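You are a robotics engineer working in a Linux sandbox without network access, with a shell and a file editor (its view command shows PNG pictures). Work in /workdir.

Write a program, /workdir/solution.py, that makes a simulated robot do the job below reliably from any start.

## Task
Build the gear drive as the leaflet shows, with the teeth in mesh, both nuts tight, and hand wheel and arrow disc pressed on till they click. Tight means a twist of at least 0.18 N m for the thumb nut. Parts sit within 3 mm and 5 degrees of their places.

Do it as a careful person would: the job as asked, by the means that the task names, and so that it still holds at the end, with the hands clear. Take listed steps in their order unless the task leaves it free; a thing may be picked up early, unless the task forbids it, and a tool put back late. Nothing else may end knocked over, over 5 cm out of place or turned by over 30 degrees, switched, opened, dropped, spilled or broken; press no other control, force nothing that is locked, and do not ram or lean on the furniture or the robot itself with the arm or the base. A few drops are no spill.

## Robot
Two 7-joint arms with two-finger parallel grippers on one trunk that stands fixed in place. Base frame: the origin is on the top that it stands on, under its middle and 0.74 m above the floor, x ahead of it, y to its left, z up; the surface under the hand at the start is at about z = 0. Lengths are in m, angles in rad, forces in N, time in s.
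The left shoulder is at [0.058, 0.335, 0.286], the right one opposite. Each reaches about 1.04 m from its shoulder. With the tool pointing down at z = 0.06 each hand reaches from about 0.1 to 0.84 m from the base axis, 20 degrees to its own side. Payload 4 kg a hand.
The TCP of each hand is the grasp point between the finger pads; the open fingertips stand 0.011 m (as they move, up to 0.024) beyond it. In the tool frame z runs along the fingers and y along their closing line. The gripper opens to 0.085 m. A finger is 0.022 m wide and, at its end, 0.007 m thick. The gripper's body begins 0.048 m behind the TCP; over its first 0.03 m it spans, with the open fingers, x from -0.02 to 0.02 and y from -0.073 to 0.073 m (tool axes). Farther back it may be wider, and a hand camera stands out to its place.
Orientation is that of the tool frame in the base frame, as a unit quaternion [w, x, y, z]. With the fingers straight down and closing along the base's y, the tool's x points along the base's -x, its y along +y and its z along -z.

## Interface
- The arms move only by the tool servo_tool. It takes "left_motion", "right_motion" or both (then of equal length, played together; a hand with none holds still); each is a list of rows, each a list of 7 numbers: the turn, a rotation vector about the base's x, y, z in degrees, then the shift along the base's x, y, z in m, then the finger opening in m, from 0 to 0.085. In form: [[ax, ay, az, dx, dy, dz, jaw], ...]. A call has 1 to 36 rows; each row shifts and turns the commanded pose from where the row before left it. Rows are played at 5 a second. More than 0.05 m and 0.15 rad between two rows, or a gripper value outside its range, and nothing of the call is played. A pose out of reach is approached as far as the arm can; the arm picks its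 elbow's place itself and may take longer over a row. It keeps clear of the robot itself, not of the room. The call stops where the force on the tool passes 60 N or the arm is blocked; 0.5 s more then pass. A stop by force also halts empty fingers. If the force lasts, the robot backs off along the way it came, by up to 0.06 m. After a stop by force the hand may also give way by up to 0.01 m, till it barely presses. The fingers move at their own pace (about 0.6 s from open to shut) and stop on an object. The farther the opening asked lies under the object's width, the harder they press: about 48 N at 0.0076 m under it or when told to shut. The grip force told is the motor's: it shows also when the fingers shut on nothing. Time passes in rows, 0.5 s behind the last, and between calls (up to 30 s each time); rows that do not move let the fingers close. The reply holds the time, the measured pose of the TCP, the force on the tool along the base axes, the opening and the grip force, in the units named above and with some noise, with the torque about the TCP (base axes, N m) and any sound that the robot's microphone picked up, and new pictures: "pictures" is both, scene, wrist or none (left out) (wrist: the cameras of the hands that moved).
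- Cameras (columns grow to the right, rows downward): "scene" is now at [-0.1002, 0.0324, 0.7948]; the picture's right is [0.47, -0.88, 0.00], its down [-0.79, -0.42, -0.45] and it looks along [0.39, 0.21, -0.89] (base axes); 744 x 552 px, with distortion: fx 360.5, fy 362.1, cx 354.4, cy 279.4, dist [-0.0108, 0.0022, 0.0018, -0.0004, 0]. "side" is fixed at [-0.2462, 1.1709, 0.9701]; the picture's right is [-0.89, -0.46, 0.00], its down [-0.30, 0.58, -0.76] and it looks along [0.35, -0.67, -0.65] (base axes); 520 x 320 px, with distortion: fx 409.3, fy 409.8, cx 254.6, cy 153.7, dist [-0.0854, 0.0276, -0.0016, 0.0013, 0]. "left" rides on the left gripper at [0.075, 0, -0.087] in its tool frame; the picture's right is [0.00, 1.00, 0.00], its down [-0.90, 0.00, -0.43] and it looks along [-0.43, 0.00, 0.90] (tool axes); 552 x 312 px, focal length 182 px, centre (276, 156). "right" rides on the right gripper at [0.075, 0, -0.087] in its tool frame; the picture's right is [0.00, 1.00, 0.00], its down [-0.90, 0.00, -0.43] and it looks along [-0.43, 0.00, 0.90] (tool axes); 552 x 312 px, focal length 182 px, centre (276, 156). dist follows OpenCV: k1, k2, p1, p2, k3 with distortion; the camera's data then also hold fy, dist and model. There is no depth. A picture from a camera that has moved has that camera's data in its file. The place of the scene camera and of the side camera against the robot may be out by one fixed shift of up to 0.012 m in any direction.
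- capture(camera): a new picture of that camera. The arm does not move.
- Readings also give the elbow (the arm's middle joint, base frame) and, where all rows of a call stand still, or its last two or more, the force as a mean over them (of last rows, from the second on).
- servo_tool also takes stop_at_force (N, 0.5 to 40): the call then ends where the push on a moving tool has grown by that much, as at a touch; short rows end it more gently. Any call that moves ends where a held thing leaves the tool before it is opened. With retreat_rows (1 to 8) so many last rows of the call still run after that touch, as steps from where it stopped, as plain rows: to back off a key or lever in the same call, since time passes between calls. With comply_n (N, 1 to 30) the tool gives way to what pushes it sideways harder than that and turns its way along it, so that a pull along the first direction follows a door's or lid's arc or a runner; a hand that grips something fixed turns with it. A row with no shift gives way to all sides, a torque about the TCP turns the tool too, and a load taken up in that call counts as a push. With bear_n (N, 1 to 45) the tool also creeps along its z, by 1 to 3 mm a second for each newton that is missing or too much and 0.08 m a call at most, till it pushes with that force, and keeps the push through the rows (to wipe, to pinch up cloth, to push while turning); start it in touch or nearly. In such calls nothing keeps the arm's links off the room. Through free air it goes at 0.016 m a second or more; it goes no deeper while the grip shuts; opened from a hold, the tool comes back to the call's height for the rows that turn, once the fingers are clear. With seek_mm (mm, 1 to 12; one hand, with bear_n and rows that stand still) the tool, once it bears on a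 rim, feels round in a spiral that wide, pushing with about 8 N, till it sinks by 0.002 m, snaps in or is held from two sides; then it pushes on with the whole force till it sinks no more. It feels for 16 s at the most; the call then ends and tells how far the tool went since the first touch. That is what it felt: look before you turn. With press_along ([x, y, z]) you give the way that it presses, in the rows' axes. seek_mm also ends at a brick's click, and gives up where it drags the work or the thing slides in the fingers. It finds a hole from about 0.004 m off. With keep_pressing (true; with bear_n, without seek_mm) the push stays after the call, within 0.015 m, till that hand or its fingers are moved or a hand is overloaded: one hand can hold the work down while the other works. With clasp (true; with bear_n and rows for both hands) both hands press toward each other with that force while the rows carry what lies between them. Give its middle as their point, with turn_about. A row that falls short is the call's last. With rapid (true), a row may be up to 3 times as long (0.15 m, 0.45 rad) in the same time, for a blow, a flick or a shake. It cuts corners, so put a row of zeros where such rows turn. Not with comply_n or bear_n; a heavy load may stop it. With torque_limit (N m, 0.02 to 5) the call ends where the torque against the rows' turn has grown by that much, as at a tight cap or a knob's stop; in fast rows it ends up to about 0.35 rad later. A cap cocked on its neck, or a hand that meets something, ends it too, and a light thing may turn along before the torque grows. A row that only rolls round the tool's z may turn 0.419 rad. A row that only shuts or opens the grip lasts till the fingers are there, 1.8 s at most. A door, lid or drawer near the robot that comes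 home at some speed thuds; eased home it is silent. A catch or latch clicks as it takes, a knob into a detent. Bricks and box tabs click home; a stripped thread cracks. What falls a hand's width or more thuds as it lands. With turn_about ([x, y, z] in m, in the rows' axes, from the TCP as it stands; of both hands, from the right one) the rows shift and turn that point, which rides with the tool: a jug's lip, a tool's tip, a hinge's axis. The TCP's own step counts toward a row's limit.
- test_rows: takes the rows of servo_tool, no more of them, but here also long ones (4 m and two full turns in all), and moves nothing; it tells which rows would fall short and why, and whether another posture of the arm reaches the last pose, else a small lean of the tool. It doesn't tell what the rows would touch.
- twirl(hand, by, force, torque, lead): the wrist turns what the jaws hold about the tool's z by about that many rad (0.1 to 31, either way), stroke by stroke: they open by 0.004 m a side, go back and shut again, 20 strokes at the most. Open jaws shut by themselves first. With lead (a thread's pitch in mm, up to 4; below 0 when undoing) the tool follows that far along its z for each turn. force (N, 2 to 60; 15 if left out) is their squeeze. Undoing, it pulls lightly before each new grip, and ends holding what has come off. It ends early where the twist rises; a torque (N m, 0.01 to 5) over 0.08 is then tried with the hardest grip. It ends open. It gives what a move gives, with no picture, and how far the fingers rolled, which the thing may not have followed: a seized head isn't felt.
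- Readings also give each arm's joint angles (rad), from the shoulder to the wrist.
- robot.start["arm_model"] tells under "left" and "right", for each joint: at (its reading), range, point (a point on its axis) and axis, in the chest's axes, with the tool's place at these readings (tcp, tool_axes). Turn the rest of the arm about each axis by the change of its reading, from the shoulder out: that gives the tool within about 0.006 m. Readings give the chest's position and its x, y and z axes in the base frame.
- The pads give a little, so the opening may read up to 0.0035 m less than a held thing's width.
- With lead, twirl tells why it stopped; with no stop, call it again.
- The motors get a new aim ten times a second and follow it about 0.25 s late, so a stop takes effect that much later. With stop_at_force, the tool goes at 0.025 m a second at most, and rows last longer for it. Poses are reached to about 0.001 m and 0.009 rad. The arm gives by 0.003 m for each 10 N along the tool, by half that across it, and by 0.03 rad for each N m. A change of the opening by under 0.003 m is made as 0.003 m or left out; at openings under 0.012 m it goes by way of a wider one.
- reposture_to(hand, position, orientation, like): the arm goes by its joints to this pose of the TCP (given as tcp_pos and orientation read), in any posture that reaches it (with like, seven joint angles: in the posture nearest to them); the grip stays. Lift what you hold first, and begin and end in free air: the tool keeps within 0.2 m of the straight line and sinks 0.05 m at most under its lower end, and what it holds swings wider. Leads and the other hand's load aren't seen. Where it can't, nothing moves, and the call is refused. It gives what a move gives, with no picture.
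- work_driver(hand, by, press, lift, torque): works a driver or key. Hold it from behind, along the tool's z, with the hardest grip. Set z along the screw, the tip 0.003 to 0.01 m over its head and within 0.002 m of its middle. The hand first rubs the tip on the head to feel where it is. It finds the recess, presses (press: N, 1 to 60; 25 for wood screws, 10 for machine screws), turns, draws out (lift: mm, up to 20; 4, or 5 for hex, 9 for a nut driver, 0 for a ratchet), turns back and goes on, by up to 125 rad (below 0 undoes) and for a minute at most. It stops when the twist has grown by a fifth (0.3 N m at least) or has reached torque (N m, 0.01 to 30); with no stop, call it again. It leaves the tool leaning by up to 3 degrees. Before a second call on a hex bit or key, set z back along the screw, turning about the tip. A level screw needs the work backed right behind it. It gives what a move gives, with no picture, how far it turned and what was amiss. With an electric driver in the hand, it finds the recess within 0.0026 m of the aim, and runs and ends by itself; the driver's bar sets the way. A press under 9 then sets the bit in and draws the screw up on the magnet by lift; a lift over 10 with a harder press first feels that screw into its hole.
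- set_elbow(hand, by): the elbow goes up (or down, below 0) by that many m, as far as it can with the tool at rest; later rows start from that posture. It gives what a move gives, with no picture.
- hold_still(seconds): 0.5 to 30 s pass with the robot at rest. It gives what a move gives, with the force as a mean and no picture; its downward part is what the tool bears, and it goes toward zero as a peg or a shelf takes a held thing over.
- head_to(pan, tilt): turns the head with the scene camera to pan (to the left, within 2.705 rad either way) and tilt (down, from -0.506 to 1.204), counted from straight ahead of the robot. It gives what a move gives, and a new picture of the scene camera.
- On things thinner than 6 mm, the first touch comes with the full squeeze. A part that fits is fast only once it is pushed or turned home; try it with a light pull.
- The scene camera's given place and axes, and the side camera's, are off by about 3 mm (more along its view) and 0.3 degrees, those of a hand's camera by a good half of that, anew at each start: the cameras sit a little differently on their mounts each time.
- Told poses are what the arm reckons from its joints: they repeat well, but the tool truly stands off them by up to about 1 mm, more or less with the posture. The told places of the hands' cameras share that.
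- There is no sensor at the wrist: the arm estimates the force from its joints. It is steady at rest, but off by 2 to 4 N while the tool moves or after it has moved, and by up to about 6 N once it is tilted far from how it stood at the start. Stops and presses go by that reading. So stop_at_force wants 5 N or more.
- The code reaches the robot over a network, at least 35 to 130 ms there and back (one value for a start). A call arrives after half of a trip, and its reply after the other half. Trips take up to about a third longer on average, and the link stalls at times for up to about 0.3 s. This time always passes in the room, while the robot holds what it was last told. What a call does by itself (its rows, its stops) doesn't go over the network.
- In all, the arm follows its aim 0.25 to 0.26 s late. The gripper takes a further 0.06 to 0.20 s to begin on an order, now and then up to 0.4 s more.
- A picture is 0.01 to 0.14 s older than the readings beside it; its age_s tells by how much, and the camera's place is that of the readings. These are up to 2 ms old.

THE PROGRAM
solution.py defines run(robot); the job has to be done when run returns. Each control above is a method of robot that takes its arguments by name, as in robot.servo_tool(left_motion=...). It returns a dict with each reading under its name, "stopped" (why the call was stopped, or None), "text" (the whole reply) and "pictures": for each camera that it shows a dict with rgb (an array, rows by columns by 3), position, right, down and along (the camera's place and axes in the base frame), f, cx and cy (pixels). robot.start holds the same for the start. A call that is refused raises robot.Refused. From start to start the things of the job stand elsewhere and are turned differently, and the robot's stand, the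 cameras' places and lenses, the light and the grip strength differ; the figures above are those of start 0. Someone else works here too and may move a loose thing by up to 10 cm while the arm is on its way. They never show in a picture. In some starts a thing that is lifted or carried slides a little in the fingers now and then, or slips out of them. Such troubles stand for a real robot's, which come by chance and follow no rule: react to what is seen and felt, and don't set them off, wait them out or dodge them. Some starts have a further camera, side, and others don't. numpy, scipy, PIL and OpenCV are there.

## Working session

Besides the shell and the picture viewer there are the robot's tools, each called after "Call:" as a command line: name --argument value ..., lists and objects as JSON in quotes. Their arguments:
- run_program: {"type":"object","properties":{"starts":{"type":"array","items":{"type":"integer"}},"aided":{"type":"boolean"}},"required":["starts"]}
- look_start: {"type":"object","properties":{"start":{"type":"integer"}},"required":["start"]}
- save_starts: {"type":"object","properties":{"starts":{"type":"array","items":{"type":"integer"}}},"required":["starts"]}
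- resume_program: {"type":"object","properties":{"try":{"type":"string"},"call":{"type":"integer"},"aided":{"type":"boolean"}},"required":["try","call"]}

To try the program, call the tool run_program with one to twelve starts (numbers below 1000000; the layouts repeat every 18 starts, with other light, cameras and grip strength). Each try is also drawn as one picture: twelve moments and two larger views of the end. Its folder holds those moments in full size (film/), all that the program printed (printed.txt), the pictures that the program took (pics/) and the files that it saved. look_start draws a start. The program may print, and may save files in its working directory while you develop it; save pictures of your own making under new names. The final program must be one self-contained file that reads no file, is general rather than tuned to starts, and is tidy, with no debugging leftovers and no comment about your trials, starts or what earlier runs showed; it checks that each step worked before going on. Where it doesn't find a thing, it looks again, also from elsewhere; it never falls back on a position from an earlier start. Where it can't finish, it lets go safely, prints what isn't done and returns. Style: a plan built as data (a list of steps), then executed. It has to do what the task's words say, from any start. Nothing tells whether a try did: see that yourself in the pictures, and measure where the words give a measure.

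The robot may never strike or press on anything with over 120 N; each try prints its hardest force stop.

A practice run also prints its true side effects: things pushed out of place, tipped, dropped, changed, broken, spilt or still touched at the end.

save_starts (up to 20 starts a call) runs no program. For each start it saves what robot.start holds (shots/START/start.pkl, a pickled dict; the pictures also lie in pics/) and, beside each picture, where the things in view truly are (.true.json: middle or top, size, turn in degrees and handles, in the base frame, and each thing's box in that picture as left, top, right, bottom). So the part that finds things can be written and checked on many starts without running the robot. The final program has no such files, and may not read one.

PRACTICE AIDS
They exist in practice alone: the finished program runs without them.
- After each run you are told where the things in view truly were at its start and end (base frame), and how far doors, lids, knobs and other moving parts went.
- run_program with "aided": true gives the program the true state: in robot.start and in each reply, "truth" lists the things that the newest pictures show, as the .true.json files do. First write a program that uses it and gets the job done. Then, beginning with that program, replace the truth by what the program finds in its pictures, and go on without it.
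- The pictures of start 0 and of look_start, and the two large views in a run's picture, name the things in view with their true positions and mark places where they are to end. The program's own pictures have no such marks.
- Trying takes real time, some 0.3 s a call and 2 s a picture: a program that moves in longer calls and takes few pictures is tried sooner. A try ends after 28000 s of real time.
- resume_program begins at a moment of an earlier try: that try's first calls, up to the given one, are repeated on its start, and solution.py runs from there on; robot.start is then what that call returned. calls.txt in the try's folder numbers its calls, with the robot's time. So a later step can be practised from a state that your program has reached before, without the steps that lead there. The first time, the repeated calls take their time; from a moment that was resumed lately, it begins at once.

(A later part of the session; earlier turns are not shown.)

View /workdir/runs/002_start1/pics/000_scene.png

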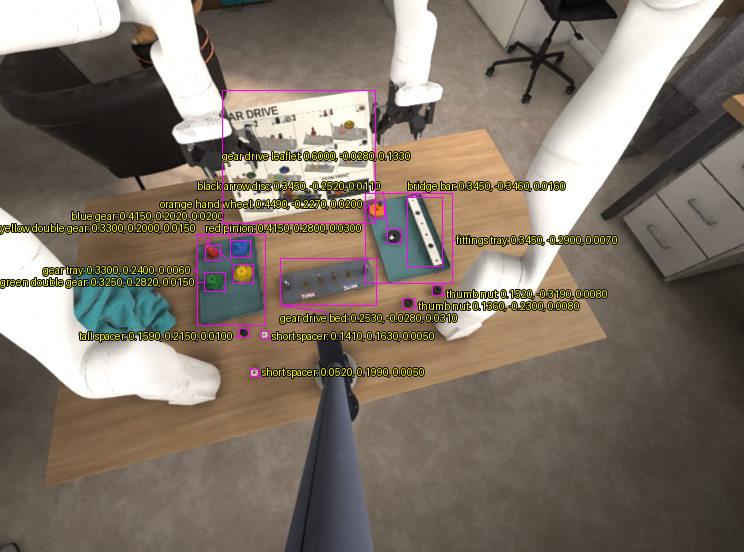

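```bash
cd /workdir; cat > tab.py <<'E'
import json,glob,pickle,collections
T=collections.defaultdict(list)
for s in range(18):
    th={}
    seen=set()
    for c in ['scene','left','right','side']:
        try: j=json.load(open(f'shots/{s}/pics/000_{c}.true.json'))
        except: continue
        for t in j['things']:
            k=(t['name'],tuple(t.get('centre',[])))
            if k in seen: continue
            seen.add(k)
            T[t['name']].append((s,t.get('centre'),t.get('size'),t.get('yaw'),t.get('tilt'),t.get('foot_top_z'),{a:b for a,b in t.items() if a not in('name','centre','size','yaw','tilt','foot_top_z','box','corners','own_corners','neck')}))
    d=pickle.load(open(f'shots/{s}/start.pkl','rb'))
    print(s,d['left_tcp_pos'],d['right_tcp_pos'],d['head pan, tilt'],d['chest position'],list(d['pictures']),[ (p['rgb'].shape[:2],p['f']) for p in d['pictures'].values()])
for n,l in T.items():
    print(n)
    for x in l: print('   ',*x)
E
python3 tab.py
```

```text
0 [0.4424, 0.6303, 0.2858] [0.3761, 0.0139, 0.2512] [0.494, 1.107] [-0.0001, 0.0001, 0.2859] ['scene', 'right', 'left', 'side'] [((552, 744), 360.5), ((312, 552), 181.5), ((312, 552), 181.5), ((320, 520), 409.3)]
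1 [0.4421, 0.1251, 0.2788] [0.4711, -0.2705, 0.2582] [-0.243, 1.152] [-0.0, -0.0, 0.2859] ['scene', 'right', 'left', 'side'] [((552, 744), 301.7), ((312, 552), 181.5), ((312, 552), 181.5), ((320, 520), 409.3)]
2 [0.4089, 0.4836, 0.2865] [0.3745, 0.0371, 0.3221] [0.592, 1.079] [0.0001, 0.0002, 0.2859] ['scene', 'right', 'left', 'side'] [((552, 744), 355.4), ((312, 552), 181.5), ((312, 552), 181.5), ((320, 520), 409.3)]
3 [0.4484, 0.3083, 0.2833] [0.4265, -0.1729, 0.2669] [-0.248, 1.112] [-0.0002, -0.0001, 0.2857] ['scene', 'right', 'left', 'side'] [((552, 744), 315.9), ((312, 552), 181.5), ((312, 552), 181.5), ((320, 520), 399.9)]
4 [0.4428, 0.4432, 0.3395] [0.3753, -0.0309, 0.3199] [0.051, 1.115] [0.0, 0.0001, 0.2859] ['scene', 'right', 'left', 'side'] [((552, 744), 314.7), ((312, 552), 181.5), ((312, 552), 181.5), ((320, 520), 395.1)]
5 [0.3812, 0.2574, 0.3082] [0.4451, -0.1148, 0.3343] [-0.08, 1.201] [-0.0001, -0.0, 0.2859] ['scene', 'right', 'left', 'side'] [((552, 744), 397.6), ((312, 552), 181.5), ((312, 552), 181.5), ((320, 520), 375.9)]
6 [0.4482, 0.528, 0.33] [0.3745, 0.0339, 0.2597] [0.665, 1.145] [0.0001, 0.0001, 0.286] ['scene', 'right', 'left', 'side'] [((552, 744), 339.6), ((312, 552), 181.5), ((312, 552), 181.5), ((320, 520), 398.1)]
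7 [0.491, 0.2318, 0.28] [0.4352, -0.1468, 0.2739] [-0.147, 1.201] [0.0, -0.0001, 0.2858] ['scene', 'right', 'left', 'side'] [((552, 744), 305.1), ((312, 552), 181.5), ((312, 552), 181.5), ((320, 520), 318.7)]
8 [0.4037, 0.425, 0.3172] [0.3742, 0.0384, 0.2792] [0.365, 1.059] [-0.0, -0.0, 0.2858] ['scene', 'right', 'left', 'side'] [((552, 744), 299.0), ((312, 552), 181.5), ((312, 552), 181.5), ((320, 520), 342.4)]
9 [0.5019, 0.4963, 0.2488] [0.4581, -0.0368, 0.2451] [0.12, 1.19] [-0.0, -0.0001, 0.2857] ['scene', 'right', 'left', 'side'] [((552, 744), 395.1), ((312, 552), 181.5), ((312, 552), 181.5), ((320, 520), 409.3)]
10 [0.4044, 0.2182, 0.3403] [0.4996, -0.2138, 0.3025] [0.103, 1.201] [-0.0001, 0.0, 0.2858] ['scene', 'right', 'left', 'side'] [((552, 744), 336.7), ((312, 552), 181.5), ((312, 552), 181.5), ((320, 520), 346.0)]
11 [0.4767, 0.4661, 0.2559] [0.3766, -0.0104, 0.2917] [0.143, 1.152] [-0.0, 0.0001, 0.2857] ['scene', 'right', 'left', 'side'] [((552, 744), 412.4), ((312, 552), 181.5), ((312, 552), 181.5), ((320, 520), 362.6)]
12 [0.4556, 0.0659, 0.246] [0.445, -0.3122, 0.2571] [-0.079, 1.201] [-0.0002, 0.0, 0.2857] ['scene', 'right', 'left', 'side'] [((552, 744), 397.0), ((312, 552), 181.5), ((312, 552), 181.5), ((320, 520), 409.3)]
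13 [0.5425, 0.0287, 0.3429] [0.3532, -0.2946, 0.3413] [-0.223, 1.089] [0.0002, -0.0, 0.2857] ['scene', 'right', 'left', 'side'] [((552, 744), 405.2), ((312, 552), 181.5), ((312, 552), 181.5), ((320, 520), 409.3)]
14 [0.3893, 0.2453, 0.3319] [0.4448, -0.1195, 0.3257] [-0.105, 1.201] [-0.0, -0.0, 0.2858] ['scene', 'right', 'left', 'side'] [((552, 744), 392.5), ((312, 552), 181.5), ((312, 552), 181.5), ((320, 520), 379.0)]
15 [0.3766, 0.0049, 0.2572] [0.4006, -0.4925, 0.3418] [-0.204, 1.169] [0.0, 0.0001, 0.2858] ['scene', 'right', 'left', 'side'] [((552, 744), 393.9), ((312, 552), 181.5), ((312, 552), 181.5), ((320, 520), 301.7)]
16 [0.4374, 0.472, 0.2716] [0.3715, 0.0618, 0.2588] [0.49, 1.004] [0.0003, 0.0001, 0.2859] ['scene', 'right', 'left', 'side'] [((552, 744), 414.6), ((312, 552), 181.5), ((312, 552), 181.5), ((320, 520), 409.3)]
17 [0.3748, -0.0354, 0.2441] [0.4692, -0.4967, 0.2833] [-0.101, 1.127] [-0.0, -0.0, 0.2859] ['scene', 'right', 'left', 'side'] [((552, 744), 322.7), ((312, 552), 181.5), ((312, 552), 181.5), ((320, 520), 370.4)]
gear drive bed
    0 [0.303, 0.323, 0.031] [0.26, 0.09, 0.061] -154.0 0 [0.0, 0.061] {}
    1 [0.253, -0.028, 0.031] [0.26, 0.09, 0.061] -91.0 0 [0.0, 0.061] {}
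    2 [0.28, 0.299, 0.031] [0.26, 0.09, 0.061] -2.0 0 [0.0, 0.061] {}
    3 [0.247, 0.044, 0.031] [0.26, 0.09, 0.061] -171.0 0 [0.0, 0.061] {}
    4 [0.284, 0.111, 0.031] [0.26, 0.09, 0.061] -38.0 0 [0.0, 0.061] {}
    5 [0.264, 0.044, 0.031] [0.26, 0.09, 0.061] -170.0 0 [0.0, 0.061] {}
    6 [0.365, 0.247, 0.031] [0.26, 0.09, 0.061] 18.0 0 [0.0, 0.061] {}
    7 [0.253, 0.032, 0.031] [0.26, 0.09, 0.061] -174.0 0 [0.0, 0.061] {}
    8 [0.385, 0.304, 0.031] [0.26, 0.09, 0.061] -32.0 0 [0.0, 0.061] {}
    9 [0.196, 0.069, 0.031] [0.26, 0.09, 0.061] 171.0 0 [0.0, 0.061] {}
    10 [0.283, 0.049, 0.031] [0.26, 0.09, 0.061] 159.0 0 [0.0, 0.061] {}
    11 [0.271, 0.047, 0.031] [0.26, 0.09, 0.061] 0.0 0 [0.0, 0.061] {}
    12 [0.306, -0.159, 0.031] [0.26, 0.09, 0.061] 7.0 0 [0.0, 0.061] {}
    13 [0.303, -0.161, 0.031] [0.26, 0.09, 0.061] -13.0 0 [0.0, 0.061] {}
    14 [0.326, 0.012, 0.031] [0.26, 0.09, 0.061] 9.0 0 [0.0, 0.061] {}
    15 [0.338, -0.145, 0.031] [0.26, 0.09, 0.061] -13.0 0 [0.0, 0.061] {}
    16 [0.317, 0.247, 0.031] [0.26, 0.09, 0.061] -61.0 0 [0.0, 0.061] {}
    17 [0.296, -0.16, 0.031] [0.26, 0.09, 0.061] 161.0 0 [0.0, 0.061] {}
red pinion
    0 [0.415, 0.58, 0.03] [0.034, 0.034, 0.049] -90.0 0 [0.005, 0.054] {}
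    1 [0.415, 0.28, 0.03] [0.034, 0.034, 0.049] -90.0 0 [0.005, 0.054] {}
    2 [0.415, 0.58, 0.03] [0.034, 0.034, 0.049] -90.0 0 [0.005, 0.054] {}
    3 [0.415, 0.28, 0.03] [0.034, 0.034, 0.049] -90.0 0 [0.005, 0.054] {}
    4 [0.415, 0.38, 0.03] [0.034, 0.034, 0.049] -90.0 0 [0.005, 0.054] {}
    5 [0.415, 0.28, 0.03] [0.034, 0.034, 0.049] -90.0 0 [0.005, 0.054] {}
    6 [0.633, 0.4, 0.03] [0.034, 0.034, 0.049] -135.0 0 [0.005, 0.054] {}
    7 [0.365, 0.28, 0.03] [0.034, 0.034, 0.049] -90.0 0 [0.005, 0.054] {}
    8 [0.633, 0.4, 0.03] [0.034, 0.034, 0.049] -135.0 0 [0.005, 0.054] {}
    9 [0.365, 0.33, 0.03] [0.034, 0.034, 0.049] -90.0 0 [0.005, 0.054] {}
    10 [0.415, 0.28, 0.03] [0.034, 0.034, 0.049] -90.0 0 [0.005, 0.054] {}
    11 [0.415, 0.38, 0.03] [0.034, 0.034, 0.049] -90.0 0 [0.005, 0.054] {}
    12 [0.415, 0.23, 0.03] [0.034, 0.034, 0.049] -90.0 0 [0.005, 0.054] {}
    13 [0.415, 0.18, 0.03] [0.034, 0.034, 0.049] -90.0 0 [0.005, 0.054] {}
    14 [0.415, 0.28, 0.03] [0.034, 0.034, 0.049] -90.0 0 [0.005, 0.054] {}
    15 [0.415, 0.18, 0.03] [0.034, 0.034, 0.049] -90.0 0 [0.005, 0.054] {}
    16 [0.633, 0.4, 0.03] [0.034, 0.034, 0.049] -135.0 0 [0.005, 0.054] {}
    17 [0.415, 0.18, 0.03] [0.034, 0.034, 0.049] -90.0 0 [0.005, 0.054] {}
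yellow double gear
    0 [0.33, 0.5, 0.015] [0.054, 0.054, 0.019] -90.0 0 [0.005, 0.024] {}
    1 [0.33, 0.2, 0.015] [0.054, 0.054, 0.019] -90.0 0 [0.005, 0.024] {}
    2 [0.33, 0.5, 0.015] [0.054, 0.054, 0.019] -90.0 0 [0.005, 0.024] {}
    3 [0.33, 0.2, 0.015] [0.054, 0.054, 0.019] -90.0 0 [0.005, 0.024] {}
    4 [0.33, 0.3, 0.015] [0.054, 0.054, 0.019] -90.0 0 [0.005, 0.024] {}
    5 [0.33, 0.2, 0.015] [0.054, 0.054, 0.019] -90.0 0 [0.005, 0.024] {}
    6 [0.516, 0.403, 0.015] [0.054, 0.054, 0.019] -135.0 0 [0.005, 0.024] {}
    7 [0.28, 0.2, 0.015] [0.054, 0.054, 0.019] -90.0 0 [0.005, 0.024] {}
    8 [0.516, 0.403, 0.015] [0.054, 0.054, 0.019] -135.0 0 [0.005, 0.024] {}
    9 [0.28, 0.25, 0.015] [0.054, 0.054, 0.019] -90.0 0 [0.005, 0.024] {}
    10 [0.33, 0.2, 0.015] [0.054, 0.054, 0.019] -90.0 0 [0.005, 0.024] {}
    11 [0.33, 0.3, 0.015] [0.054, 0.054, 0.019] -90.0 0 [0.005, 0.024] {}
    12 [0.33, 0.15, 0.015] [0.054, 0.054, 0.019] -90.0 0 [0.005, 0.024] {}
    13 [0.33, 0.1, 0.015] [0.054, 0.054, 0.019] -90.0 0 [0.005, 0.024] {}
    14 [0.33, 0.2, 0.015] [0.054, 0.054, 0.019] -90.0 0 [0.005, 0.024] {}
    15 [0.33, 0.1, 0.015] [0.054, 0.054, 0.019] -90.0 0 [0.005, 0.024] {}
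    16 [0.516, 0.403, 0.015] [0.054, 0.054, 0.019] -135.0 0 [0.005, 0.024] {}
    17 [0.33, 0.1, 0.015] [0.054, 0.054, 0.019] -90.0 0 [0.005, 0.024] {}
green double gear
    0 [0.325, 0.582, 0.015] [0.054, 0.054, 0.019] -90.0 0 [0.005, 0.024] {}
    1 [0.325, 0.282, 0.015] [0.054, 0.054, 0.019] -90.0 0 [0.005, 0.024] {}
    2 [0.325, 0.582, 0.015] [0.054, 0.054, 0.019] -90.0 0 [0.005, 0.024] {}
    3 [0.325, 0.282, 0.015] [0.054, 0.054, 0.019] -90.0 0 [0.005, 0.024] {}
    4 [0.325, 0.382, 0.015] [0.054, 0.054, 0.019] -90.0 0 [0.005, 0.024] {}
    5 [0.325, 0.282, 0.015] [0.054, 0.054, 0.019] -90.0 0 [0.005, 0.024] {}
    6 [0.571, 0.465, 0.015] [0.054, 0.054, 0.019] -135.0 0 [0.005, 0.024] {}
    7 [0.275, 0.282, 0.015] [0.054, 0.054, 0.019] -90.0 0 [0.005, 0.024] {}
    8 [0.571, 0.465, 0.015] [0.054, 0.054, 0.019] -135.0 0 [0.005, 0.024] {}
    9 [0.275, 0.332, 0.015] [0.054, 0.054, 0.019] -90.0 0 [0.005, 0.024] {}
    10 [0.325, 0.282, 0.015] [0.054, 0.054, 0.019] -90.0 0 [0.005, 0.024] {}
    11 [0.325, 0.382, 0.015] [0.054, 0.054, 0.019] -90.0 0 [0.005, 0.024] {}
    12 [0.325, 0.232, 0.015] [0.054, 0.054, 0.019] -90.0 0 [0.005, 0.024] {}
    13 [0.325, 0.182, 0.015] [0.054, 0.054, 0.019] -90.0 0 [0.005, 0.024] {}
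    14 [0.325, 0.282, 0.015] [0.054, 0.054, 0.019] -90.0 0 [0.005, 0.024] {}
    15 [0.325, 0.182, 0.015] [0.054, 0.054, 0.019] -90.0 0 [0.005, 0.024] {}
    16 [0.571, 0.465, 0.015] [0.054, 0.054, 0.019] -135.0 0 [0.005, 0.024] {}
    17 [0.325, 0.182, 0.015] [0.054, 0.054, 0.019] -90.0 0 [0.005, 0.024] {}
blue gear
    0 [0.415, 0.502, 0.02] [0.054, 0.054, 0.029] -90.0 0 [0.005, 0.034] {}
    1 [0.415, 0.202, 0.02] [0.054, 0.054, 0.029] -90.0 0 [0.005, 0.034] {}
    2 [0.415, 0.502, 0.02] [0.054, 0.054, 0.029] -90.0 0 [0.005, 0.034] {}
    3 [0.415, 0.202, 0.02] [0.054, 0.054, 0.029] -90.0 0 [0.005, 0.034] {}
    4 [0.415, 0.302, 0.02] [0.054, 0.054, 0.029] -90.0 0 [0.005, 0.034] {}
    5 [0.415, 0.202, 0.02] [0.054, 0.054, 0.029] -90.0 0 [0.005, 0.034] {}
    6 [0.578, 0.344, 0.02] [0.054, 0.054, 0.029] -135.0 0 [0.005, 0.034] {}
    7 [0.365, 0.202, 0.02] [0.054, 0.054, 0.029] -90.0 0 [0.005, 0.034] {}
    8 [0.578, 0.344, 0.02] [0.054, 0.054, 0.029] -135.0 0 [0.005, 0.034] {}
    9 [0.365, 0.252, 0.02] [0.054, 0.054, 0.029] -90.0 0 [0.005, 0.034] {}
    10 [0.415, 0.202, 0.02] [0.054, 0.054, 0.029] -90.0 0 [0.005, 0.034] {}
    11 [0.415, 0.302, 0.02] [0.054, 0.054, 0.029] -90.0 0 [0.005, 0.034] {}
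    12 [0.415, 0.152, 0.02] [0.054, 0.054, 0.029] -90.0 0 [0.005, 0.034] {}
    13 [0.415, 0.102, 0.02] [0.054, 0.054, 0.029] -90.0 0 [0.005, 0.034] {}
    14 [0.415, 0.202, 0.02] [0.054, 0.054, 0.029] -90.0 0 [0.005, 0.034] {}
    15 [0.415, 0.102, 0.02] [0.054, 0.054, 0.029] -90.0 0 [0.005, 0.034] {}
    16 [0.578, 0.344, 0.02] [0.054, 0.054, 0.029] -135.0 0 [0.005, 0.034] {}
    17 [0.415, 0.102, 0.02] [0.054, 0.054, 0.029] -90.0 0 [0.005, 0.034] {}
short spacer
    0 [0.154, 0.49, 0.005] [0.018, 0.018, 0.01] 146.0 0 [0.0, 0.01] {}
    0 [0.138, 0.541, 0.005] [0.018, 0.018, 0.01] 74.0 0 [0.0, 0.01] {}
    1 [0.141, 0.163, 0.005] [0.018, 0.018, 0.01] -114.0 0 [0.0, 0.01] {}
    1 [0.052, 0.199, 0.005] [0.018, 0.018, 0.01] -53.0 0 [0.0, 0.01] {}
    2 [0.194, 0.482, 0.005] [0.018, 0.018, 0.01] 177.0 0 [0.0, 0.01] {}
    2 [0.176, 0.552, 0.005] [0.018, 0.018, 0.01] -79.0 0 [0.0, 0.01] {}
    3 [0.158, 0.168, 0.005] [0.018, 0.018, 0.01] 147.0 0 [0.0, 0.01] {}
    3 [0.235, 0.211, 0.01] [0.018, 0.018, 0.01] 39.0 0 [0.005, 0.015] {}
    4 [0.195, 0.354, 0.005] [0.018, 0.018, 0.01] 65.0 0 [0.0, 0.01] {}
    4 [0.245, 0.34, 0.01] [0.018, 0.018, 0.01] -90.0 0 [0.005, 0.015] {}
    5 [0.196, 0.204, 0.005] [0.018, 0.018, 0.01] -15.0 0 [0.0, 0.01] {}
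    5 [0.113, 0.222, 0.005] [0.018, 0.018, 0.01] -145.0 0 [0.0, 0.01] {}
    6 [0.425, 0.552, 0.005] [0.018, 0.018, 0.01] -176.0 0 [0.0, 0.01] {}
    6 [0.368, 0.53, 0.005] [0.018, 0.018, 0.01] 176.0 0 [0.0, 0.01] {}
    7 [0.142, 0.276, 0.005] [0.018, 0.018, 0.01] -31.0 0 [0.0, 0.01] {}
    7 [0.028, 0.203, 0.005] [0.018, 0.018, 0.01] -151.0 0 [0.0, 0.01] {}
    8 [0.433, 0.456, 0.01] [0.018, 0.018, 0.01] 178.0 0 [0.005, 0.015] {}
    8 [0.416, 0.624, 0.005] [0.018, 0.018, 0.01] -91.0 0 [0.0, 0.01] {}
    9 [0.18, 0.262, 0.01] [0.018, 0.018, 0.01] -73.0 0 [0.005, 0.015] {}
    9 [0.01, 0.252, 0.005] [0.018, 0.018, 0.01] -113.0 0 [0.0, 0.01] {}
    10 [0.154, 0.296, 0.005] [0.018, 0.018, 0.01] 41.0 0 [0.0, 0.01] {}
    10 [0.195, 0.318, 0.005] [0.018, 0.018, 0.01] 48.0 0 [0.0, 0.01] {}
    11 [0.232, 0.316, 0.01] [0.018, 0.018, 0.01] -9.0 0 [0.005, 0.015] {}
    11 [0.172, 0.38, 0.005] [0.018, 0.018, 0.01] -118.0 0 [0.0, 0.01] {}
    12 [0.155, 0.124, 0.005] [0.018, 0.018, 0.01] -162.0 0 [0.0, 0.01] {}
    12 [0.125, 0.222, 0.005] [0.018, 0.018, 0.01] 139.0 0 [0.0, 0.01] {}
    13 [0.173, 0.177, 0.005] [0.018, 0.018, 0.01] -66.0 0 [0.0, 0.01] {}
    13 [0.235, 0.235, 0.005] [0.018, 0.018, 0.01] -11.0 0 [0.0, 0.01] {}
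    14 [0.051, 0.163, 0.005] [0.018, 0.018, 0.01] -32.0 0 [0.0, 0.01] {}
    14 [0.228, 0.257, 0.01] [0.018, 0.018, 0.01] 137.0 0 [0.005, 0.015] {}
    15 [0.221, 0.235, 0.005] [0.018, 0.018, 0.01] -83.0 0 [0.0, 0.01] {}
    15 [0.141, 0.085, 0.005] [0.018, 0.018, 0.01] -31.0 0 [0.0, 0.01] {}
    16 [0.496, 0.541, 0.01] [0.018, 0.018, 0.01] -35.0 0 [0.005, 0.015] {}
    16 [0.336, 0.538, 0.005] [0.018, 0.018, 0.01] -140.0 0 [0.0, 0.01] {}
    17 [0.231, 0.236, 0.005] [0.018, 0.018, 0.01] 159.0 0 [0.0, 0.01] {}
    17 [0.136, 0.136, 0.005] [0.018, 0.018, 0.01] 88.0 0 [0.0, 0.01] {}
tall spacer
    0 [0.22, 0.602, 0.015] [0.018, 0.018, 0.02] 107.0 0 [0.005, 0.025] {}
    1 [0.159, 0.215, 0.01] [0.018, 0.018, 0.02] 15.0 0 [0.0, 0.02] {}
    2 [0.081, 0.496, 0.01] [0.018, 0.018, 0.02] -170.0 0 [0.0, 0.02] {}
    3 [0.127, 0.238, 0.01] [0.018, 0.018, 0.02] -151.0 0 [0.0, 0.02] {}
    4 [0.175, 0.271, 0.01] [0.018, 0.018, 0.02] 36.0 0 [0.0, 0.02] {}
    5 [0.159, 0.193, 0.01] [0.018, 0.018, 0.02] -89.0 0 [0.0, 0.02] {}
    6 [0.46, 0.501, 0.015] [0.018, 0.018, 0.02] -163.0 0 [0.005, 0.025] {}
    7 [0.181, 0.215, 0.015] [0.018, 0.018, 0.02] 31.0 0 [0.005, 0.025] {}
    8 [0.384, 0.498, 0.01] [0.018, 0.018, 0.02] -146.0 0 [0.0, 0.02] {}
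    9 [0.112, 0.213, 0.01] [0.018, 0.018, 0.02] -132.0 0 [0.0, 0.02] {}
    10 [0.106, 0.234, 0.01] [0.018, 0.018, 0.02] 170.0 0 [0.0, 0.02] {}
    11 [0.111, 0.271, 0.01] [0.018, 0.018, 0.02] -83.0 0 [0.0, 0.02] {}
    12 [0.081, 0.167, 0.01] [0.018, 0.018, 0.02] -28.0 0 [0.0, 0.02] {}
    13 [0.111, 0.19, 0.01] [0.018, 0.018, 0.02] -175.0 0 [0.0, 0.02] {}
    14 [0.164, 0.171, 0.01] [0.018, 0.018, 0.02] 30.0 0 [0.0, 0.02] {}
    15 [0.077, 0.125, 0.01] [0.018, 0.018, 0.02] -26.0 0 [0.0, 0.02] {}
    16 [0.348, 0.619, 0.01] [0.018, 0.018, 0.02] -176.0 0 [0.0, 0.02] {}
    17 [0.099, 0.106, 0.01] [0.018, 0.018, 0.02] 143.0 0 [0.0, 0.02] {}
bridge bar
    0 [0.345, -0.046, 0.016] [0.246, 0.026, 0.006] 0.0 0 [0.013, 0.019] {}
    1 [0.345, -0.346, 0.016] [0.246, 0.026, 0.006] 0.0 0 [0.013, 0.019] {}
    2 [0.345, -0.046, 0.016] [0.246, 0.026, 0.006] 0.0 0 [0.013, 0.019] {}
    3 [0.345, -0.346, 0.016] [0.246, 0.026, 0.006] 0.0 0 [0.013, 0.019] {}
    4 [0.345, -0.246, 0.016] [0.246, 0.026, 0.006] 0.0 0 [0.013, 0.019] {}
    5 [0.345, -0.346, 0.016] [0.246, 0.026, 0.006] 0.0 0 [0.013, 0.019] {}
    6 [0.138, 0.007, 0.016] [0.246, 0.026, 0.006] -45.0 0 [0.013, 0.019] {}
    7 [0.295, -0.346, 0.016] [0.246, 0.026, 0.006] 0.0 0 [0.013, 0.019] {}
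    8 [0.134, 0.021, 0.016] [0.246, 0.026, 0.006] -44.0 0 [0.013, 0.019] {}
    9 [0.295, -0.296, 0.016] [0.246, 0.026, 0.006] 0.0 0 [0.013, 0.019] {}
    10 [0.345, -0.346, 0.016] [0.246, 0.026, 0.006] 0.0 0 [0.013, 0.019] {}
    11 [0.345, -0.246, 0.016] [0.246, 0.026, 0.006] 0.0 0 [0.013, 0.019] {}
    12 [0.345, -0.396, 0.016] [0.246, 0.026, 0.006] 0.0 0 [0.013, 0.019] {}
    13 [0.332, -0.431, 0.016] [0.246, 0.026, 0.006] 1.0 0 [0.013, 0.019] {}
    14 [0.345, -0.346, 0.016] [0.246, 0.026, 0.006] 0.0 0 [0.013, 0.019] {}
    15 [0.345, -0.446, 0.016] [0.246, 0.026, 0.006] 0.0 0 [0.013, 0.019] {}
    16 [0.141, 0.006, 0.016] [0.246, 0.026, 0.006] -45.0 0 [0.013, 0.019] {}
    17 [0.345, -0.446, 0.016] [0.246, 0.026, 0.006] 0.0 0 [0.013, 0.019] {}
thumb nut
    0 [0.125, -0.029, 0.008] [0.026, 0.026, 0.015] -85.0 0 [0.0, 0.015] {}
    0 [0.116, 0.079, 0.008] [0.026, 0.026, 0.015] -99.0 0 [0.0, 0.015] {}
    1 [0.136, -0.23, 0.008] [0.026, 0.026, 0.015] 148.0 0 [0.0, 0.015] {}
    1 [0.152, -0.319, 0.008] [0.026, 0.026, 0.015] -85.0 0 [0.0, 0.015] {}
    2 [0.109, 0.054, 0.008] [0.026, 0.026, 0.015] 137.0 0 [0.0, 0.015] {}
    2 [0.248, 0.091, 0.014] [0.026, 0.026, 0.015] 163.0 9 [0.004, 0.023] {}
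    3 [0.09, -0.208, 0.008] [0.026, 0.026, 0.015] 119.0 0 [0.0, 0.015] {}
    3 [0.194, -0.204, 0.01] [0.026, 0.026, 0.015] 78.0 26 [-0.003, 0.023] {}
    4 [0.163, -0.119, 0.008] [0.026, 0.026, 0.015] -116.0 0 [0.0, 0.015] {}
    4 [0.223, -0.179, 0.013] [0.026, 0.026, 0.015] 31.0 0 [0.005, 0.02] {}
    5 [0.229, -0.222, 0.013] [0.026, 0.026, 0.015] -54.0 0 [0.005, 0.02] {}
    5 [0.143, -0.338, 0.008] [0.026, 0.026, 0.015] -99.0 0 [0.0, 0.015] {}
    6 [0.092, 0.256, 0.008] [0.026, 0.026, 0.015] -35.0 0 [0.0, 0.015] {}
    6 [0.14, 0.179, 0.013] [0.026, 0.026, 0.015] 23.0 0 [0.005, 0.02] {}
    7 [0.055, -0.22, 0.008] [0.026, 0.026, 0.015] 81.0 0 [0.0, 0.015] {}
    7 [0.185, -0.261, 0.013] [0.026, 0.026, 0.015] 94.0 0 [0.005, 0.02] {}
    8 [0.12, 0.108, 0.013] [0.026, 0.026, 0.015] 31.0 0 [0.005, 0.02] {}
    8 [0.09, 0.149, 0.013] [0.026, 0.026, 0.015] 127.0 0 [0.005, 0.02] {}
    9 [0.045, -0.18, 0.008] [0.026, 0.026, 0.015] 156.0 0 [0.0, 0.015] {}
    9 [0.176, -0.253, 0.013] [0.026, 0.026, 0.015] -70.0 0 [0.005, 0.02] {}
    10 [0.162, -0.277, 0.008] [0.026, 0.026, 0.015] -1.0 0 [0.0, 0.015] {}
    10 [0.22, -0.276, 0.013] [0.026, 0.026, 0.015] -84.0 8 [0.004, 0.023] {}
    11 [0.131, -0.152, 0.008] [0.026, 0.026, 0.015] -109.0 0 [0.0, 0.015] {}
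    11 [0.085, -0.207, 0.008] [0.026, 0.026, 0.015] -52.0 0 [0.0, 0.015] {}
    12 [0.113, -0.252, 0.008] [0.026, 0.026, 0.015] 138.0 0 [0.0, 0.015] {}
    12 [0.24, -0.293, 0.013] [0.026, 0.026, 0.015] 101.0 0 [0.005, 0.02] {}
    13 [0.21, -0.334, 0.013] [0.026, 0.026, 0.015] -159.0 0 [0.005, 0.02] {}
    13 [0.148, -0.392, 0.008] [0.026, 0.026, 0.015] 68.0 0 [0.0, 0.015] {}
    14 [0.191, -0.214, 0.008] [0.026, 0.026, 0.015] -147.0 0 [0.0, 0.015] {}
    14 [0.237, -0.3, 0.013] [0.026, 0.026, 0.015] 9.0 0 [0.005, 0.02] {}
    15 [0.176, -0.347, 0.008] [0.026, 0.026, 0.015] -75.0 0 [0.0, 0.015] {}
    15 [0.25, -0.388, 0.013] [0.026, 0.026, 0.015] -90.0 0 [0.005, 0.02] {}
    16 [0.06, 0.192, 0.008] [0.026, 0.026, 0.015] 125.0 0 [0.0, 0.015] {}
    16 [0.158, 0.164, 0.013] [0.026, 0.026, 0.015] 18.0 0 [0.005, 0.02] {}
    17 [0.152, -0.31, 0.008] [0.026, 0.026, 0.015] 146.0 0 [0.0, 0.015] {}
    17 [0.127, -0.392, 0.008] [0.026, 0.026, 0.015] 146.0 0 [0.0, 0.015] {}
orange hand wheel
    0 [0.453, 0.075, 0.02] [0.048, 0.048, 0.03] -157.0 0 [0.005, 0.035] {}
    1 [0.449, -0.227, 0.02] [0.048, 0.048, 0.03] -51.0 0 [0.005, 0.035] {}
    2 [0.437, 0.059, 0.02] [0.048, 0.048, 0.03] -49.0 0 [0.005, 0.035] {}
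    3 [0.417, -0.275, 0.02] [0.048, 0.048, 0.03] 69.0 0 [0.005, 0.035] {}
    4 [0.385, -0.156, 0.02] [0.048, 0.048, 0.03] -46.0 0 [0.005, 0.035] {}
    5 [0.443, -0.224, 0.02] [0.048, 0.048, 0.03] -60.0 0 [0.005, 0.035] {}
    6 [0.263, -0.007, 0.02] [0.048, 0.048, 0.03] 50.0 0 [0.005, 0.035] {}
    7 [0.39, -0.275, 0.02] [0.048, 0.048, 0.03] 113.0 0 [0.005, 0.035] {}
    8 [0.223, 0.018, 0.02] [0.048, 0.048, 0.03] -148.0 0 [0.005, 0.035] {}
    9 [0.385, -0.219, 0.02] [0.048, 0.048, 0.03] 31.0 0 [0.005, 0.035] {}
    10 [0.444, -0.288, 0.02] [0.048, 0.048, 0.03] 18.0 0 [0.005, 0.035] {}
    11 [0.425, -0.155, 0.02] [0.048, 0.048, 0.03] -90.0 0 [0.005, 0.035] {}
    12 [0.408, -0.329, 0.02] [0.048, 0.048, 0.03] 49.0 0 [0.005, 0.035] {}
    13 [0.407, -0.369, 0.02] [0.048, 0.048, 0.03] -137.0 0 [0.005, 0.035] {}
    14 [0.364, -0.245, 0.02] [0.048, 0.048, 0.03] 12.0 0 [0.005, 0.035] {}
    15 [0.425, -0.355, 0.02] [0.048, 0.048, 0.03] -90.0 0 [0.005, 0.035] {}
    16 [0.262, 0.014, 0.02] [0.048, 0.048, 0.03] -135.0 0 [0.005, 0.035] {}
    17 [0.457, -0.376, 0.02] [0.048, 0.048, 0.03] -146.0 0 [0.005, 0.035] {}
black arrow disc
    0 [0.35, 0.022, 0.011] [0.042, 0.042, 0.012] 0.0 0 [0.005, 0.017] {}
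    1 [0.345, -0.252, 0.011] [0.042, 0.042, 0.012] 29.0 0 [0.005, 0.017] {}
    2 [0.333, 0.045, 0.011] [0.042, 0.042, 0.012] -90.0 0 [0.005, 0.017] {}
    3 [0.32, -0.221, 0.011] [0.042, 0.042, 0.012] -113.0 0 [0.005, 0.017] {}
    4 [0.304, -0.189, 0.011] [0.042, 0.042, 0.012] -169.0 0 [0.005, 0.017] {}
    5 [0.299, -0.22, 0.011] [0.042, 0.042, 0.012] -41.0 0 [0.005, 0.017] {}
    6 [0.203, 0.051, 0.011] [0.042, 0.042, 0.012] 9.0 0 [0.005, 0.017] {}
    7 [0.301, -0.286, 0.011] [0.042, 0.042, 0.012] -54.0 0 [0.005, 0.017] {}
    8 [0.202, 0.112, 0.011] [0.042, 0.042, 0.012] 92.0 0 [0.005, 0.017] {}
    9 [0.283, -0.205, 0.011] [0.042, 0.042, 0.012] -90.0 0 [0.005, 0.017] {}
    10 [0.35, -0.277, 0.011] [0.042, 0.042, 0.012] 14.0 0 [0.005, 0.017] {}
    11 [0.302, -0.151, 0.011] [0.042, 0.042, 0.012] -82.0 0 [0.005, 0.017] {}
    12 [0.324, -0.271, 0.011] [0.042, 0.042, 0.012] 138.0 0 [0.005, 0.017] {}
    13 [0.329, -0.36, 0.011] [0.042, 0.042, 0.012] -147.0 0 [0.005, 0.017] {}
    14 [0.286, -0.226, 0.011] [0.042, 0.042, 0.012] 79.0 0 [0.005, 0.017] {}
    15 [0.309, -0.385, 0.011] [0.042, 0.042, 0.012] -65.0 0 [0.005, 0.017] {}
    16 [0.171, 0.085, 0.011] [0.042, 0.042, 0.012] -50.0 0 [0.005, 0.017] {}
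    17 [0.322, -0.344, 0.011] [0.042, 0.042, 0.012] 77.0 0 [0.005, 0.017] {}
fittings tray
    0 [0.345, 0.01, 0.007] [0.19, 0.28, 0.013] -90.0 0 [0.0, 0.013] {}
    1 [0.345, -0.29, 0.007] [0.19, 0.28, 0.013] -90.0 0 [0.0, 0.013] {}
    2 [0.345, 0.01, 0.007] [0.19, 0.28, 0.013] -90.0 0 [0.0, 0.013] {}
    3 [0.345, -0.29, 0.007] [0.19, 0.28, 0.013] -90.0 0 [0.0, 0.013] {}
    4 [0.345, -0.19, 0.007] [0.19, 0.28, 0.013] -90.0 0 [0.0, 0.013] {}
    5 [0.345, -0.29, 0.007] [0.19, 0.28, 0.013] -90.0 0 [0.0, 0.013] {}
    6 [0.178, 0.046, 0.007] [0.19, 0.28, 0.013] -135.0 0 [0.0, 0.013] {}
    7 [0.295, -0.29, 0.007] [0.19, 0.28, 0.013] -90.0 0 [0.0, 0.013] {}
    8 [0.173, 0.061, 0.007] [0.19, 0.28, 0.013] -134.0 0 [0.0, 0.013] {}
    9 [0.295, -0.24, 0.007] [0.19, 0.28, 0.013] -90.0 0 [0.0, 0.013] {}
    10 [0.345, -0.29, 0.007] [0.19, 0.28, 0.013] -90.0 0 [0.0, 0.013] {}
    12 [0.345, -0.34, 0.007] [0.19, 0.28, 0.013] -90.0 0 [0.0, 0.013] {}
    13 [0.331, -0.375, 0.007] [0.19, 0.28, 0.013] -89.0 0 [0.0, 0.013] {}
    14 [0.345, -0.29, 0.007] [0.19, 0.28, 0.013] -90.0 0 [0.0, 0.013] {}
    15 [0.345, -0.39, 0.007] [0.19, 0.28, 0.013] -90.0 0 [0.0, 0.013] {}
    16 [0.18, 0.046, 0.007] [0.19, 0.28, 0.013] -135.0 0 [0.0, 0.013] {}
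    17 [0.345, -0.39, 0.007] [0.19, 0.28, 0.013] -90.0 0 [0.0, 0.013] {}
gear tray
    0 [0.33, 0.54, 0.006] [0.17, 0.25, 0.012] -90.0 0 [0.0, 0.012] {}
    1 [0.33, 0.24, 0.006] [0.17, 0.25, 0.012] -90.0 0 [0.0, 0.012] {}
    2 [0.33, 0.54, 0.006] [0.17, 0.25, 0.012] -90.0 0 [0.0, 0.012] {}
    3 [0.33, 0.24, 0.006] [0.17, 0.25, 0.012] -90.0 0 [0.0, 0.012] {}
    4 [0.33, 0.34, 0.006] [0.17, 0.25, 0.012] -90.0 0 [0.0, 0.012] {}
    5 [0.33, 0.24, 0.006] [0.17, 0.25, 0.012] -90.0 0 [0.0, 0.012] {}
    6 [0.544, 0.431, 0.006] [0.17, 0.25, 0.012] -135.0 0 [0.0, 0.012] {}
    7 [0.28, 0.24, 0.006] [0.17, 0.25, 0.012] -90.0 0 [0.0, 0.012] {}
    8 [0.544, 0.431, 0.006] [0.17, 0.25, 0.012] -135.0 0 [0.0, 0.012] {}
    10 [0.33, 0.24, 0.006] [0.17, 0.25, 0.012] -90.0 0 [0.0, 0.012] {}
    11 [0.33, 0.34, 0.006] [0.17, 0.25, 0.012] -90.0 0 [0.0, 0.012] {}
    12 [0.33, 0.19, 0.006] [0.17, 0.25, 0.012] -90.0 0 [0.0, 0.012] {}
    13 [0.33, 0.14, 0.006] [0.17, 0.25, 0.012] -90.0 0 [0.0, 0.012] {}
    14 [0.33, 0.24, 0.006] [0.17, 0.25, 0.012] -90.0 0 [0.0, 0.012] {}
    15 [0.33, 0.14, 0.006] [0.17, 0.25, 0.012] -90.0 0 [0.0, 0.012] {}
    16 [0.544, 0.431, 0.006] [0.17, 0.25, 0.012] -135.0 0 [0.0, 0.012] {}
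    17 [0.33, 0.14, 0.006] [0.17, 0.25, 0.012] -90.0 0 [0.0, 0.012] {}
teal t-shirt
    0 [0.292, 0.838, 0.044] None None None None {'top_z': 0.144, 'lies_open': 0.12}
    9 [0.242, 0.588, 0.044] None None None None {'top_z': 0.144, 'lies_open': 0.12}
    11 [0.292, 0.638, 0.044] None None None None {'top_z': 0.144, 'lies_open': 0.12}
gear drive leaflet
    1 [0.6, -0.028, 0.133] [0.42, 0.193, 0.265] -91.0 0 [0.0, 0.265] {}
    2 [0.602, 0.266, 0.133] [0.42, 0.193, 0.265] -89.0 0 [0.0, 0.265] {}
    3 [0.59, 0.046, 0.133] [0.42, 0.193, 0.265] -91.0 0 [0.0, 0.265] {}
    4 [0.598, 0.075, 0.133] [0.42, 0.193, 0.265] -90.0 0 [0.0, 0.265] {}
    5 [0.602, -0.055, 0.133] [0.42, 0.193, 0.265] -91.0 0 [0.0, 0.265] {}
    6 [0.548, 0.047, 0.133] [0.42, 0.193, 0.265] -136.0 0 [0.0, 0.265] {}
    7 [0.529, 0.031, 0.133] [0.42, 0.193, 0.265] -90.0 0 [0.0, 0.265] {}
    8 [0.498, 0.002, 0.133] [0.42, 0.193, 0.265] -136.0 0 [0.0, 0.265] {}
    9 [0.553, 0.029, 0.133] [0.42, 0.193, 0.265] -89.0 0 [0.0, 0.265] {}
    10 [0.595, -0.02, 0.133] [0.42, 0.193, 0.265] -90.0 0 [0.0, 0.265] {}
    11 [0.595, 0.08, 0.133] [0.42, 0.193, 0.265] -90.0 0 [0.0, 0.265] {}
    12 [0.599, -0.051, 0.133] [0.42, 0.193, 0.265] -91.0 0 [0.0, 0.265] {}
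    13 [0.588, -0.123, 0.133] [0.42, 0.193, 0.265] -89.0 0 [0.0, 0.265] {}
    14 [0.599, -0.075, 0.133] [0.42, 0.193, 0.265] -90.0 0 [0.0, 0.265] {}
    15 [0.602, -0.108, 0.133] [0.42, 0.193, 0.265] -90.0 0 [0.0, 0.265] {}
    16 [0.548, 0.06, 0.133] [0.42, 0.193, 0.265] -135.0 0 [0.0, 0.265] {}
    17 [0.595, -0.12, 0.133] [0.42, 0.193, 0.265] -90.0 0 [0.0, 0.265] {}
```

```bash
cd /workdir; mkdir -p tmp; python3 -c "
from PIL import Image
W=Image.new('RGB',(744*3,552*2))
for k in range(3):
  for i in range(6):
    W.paste(Image.open(f'shots/{k*6+i}/pics/000_scene.png'),((i%3)*744,(i//3)*552))
  W.save(f'tmp/sheet{k}.png')
"
```

```text
(no output)
```

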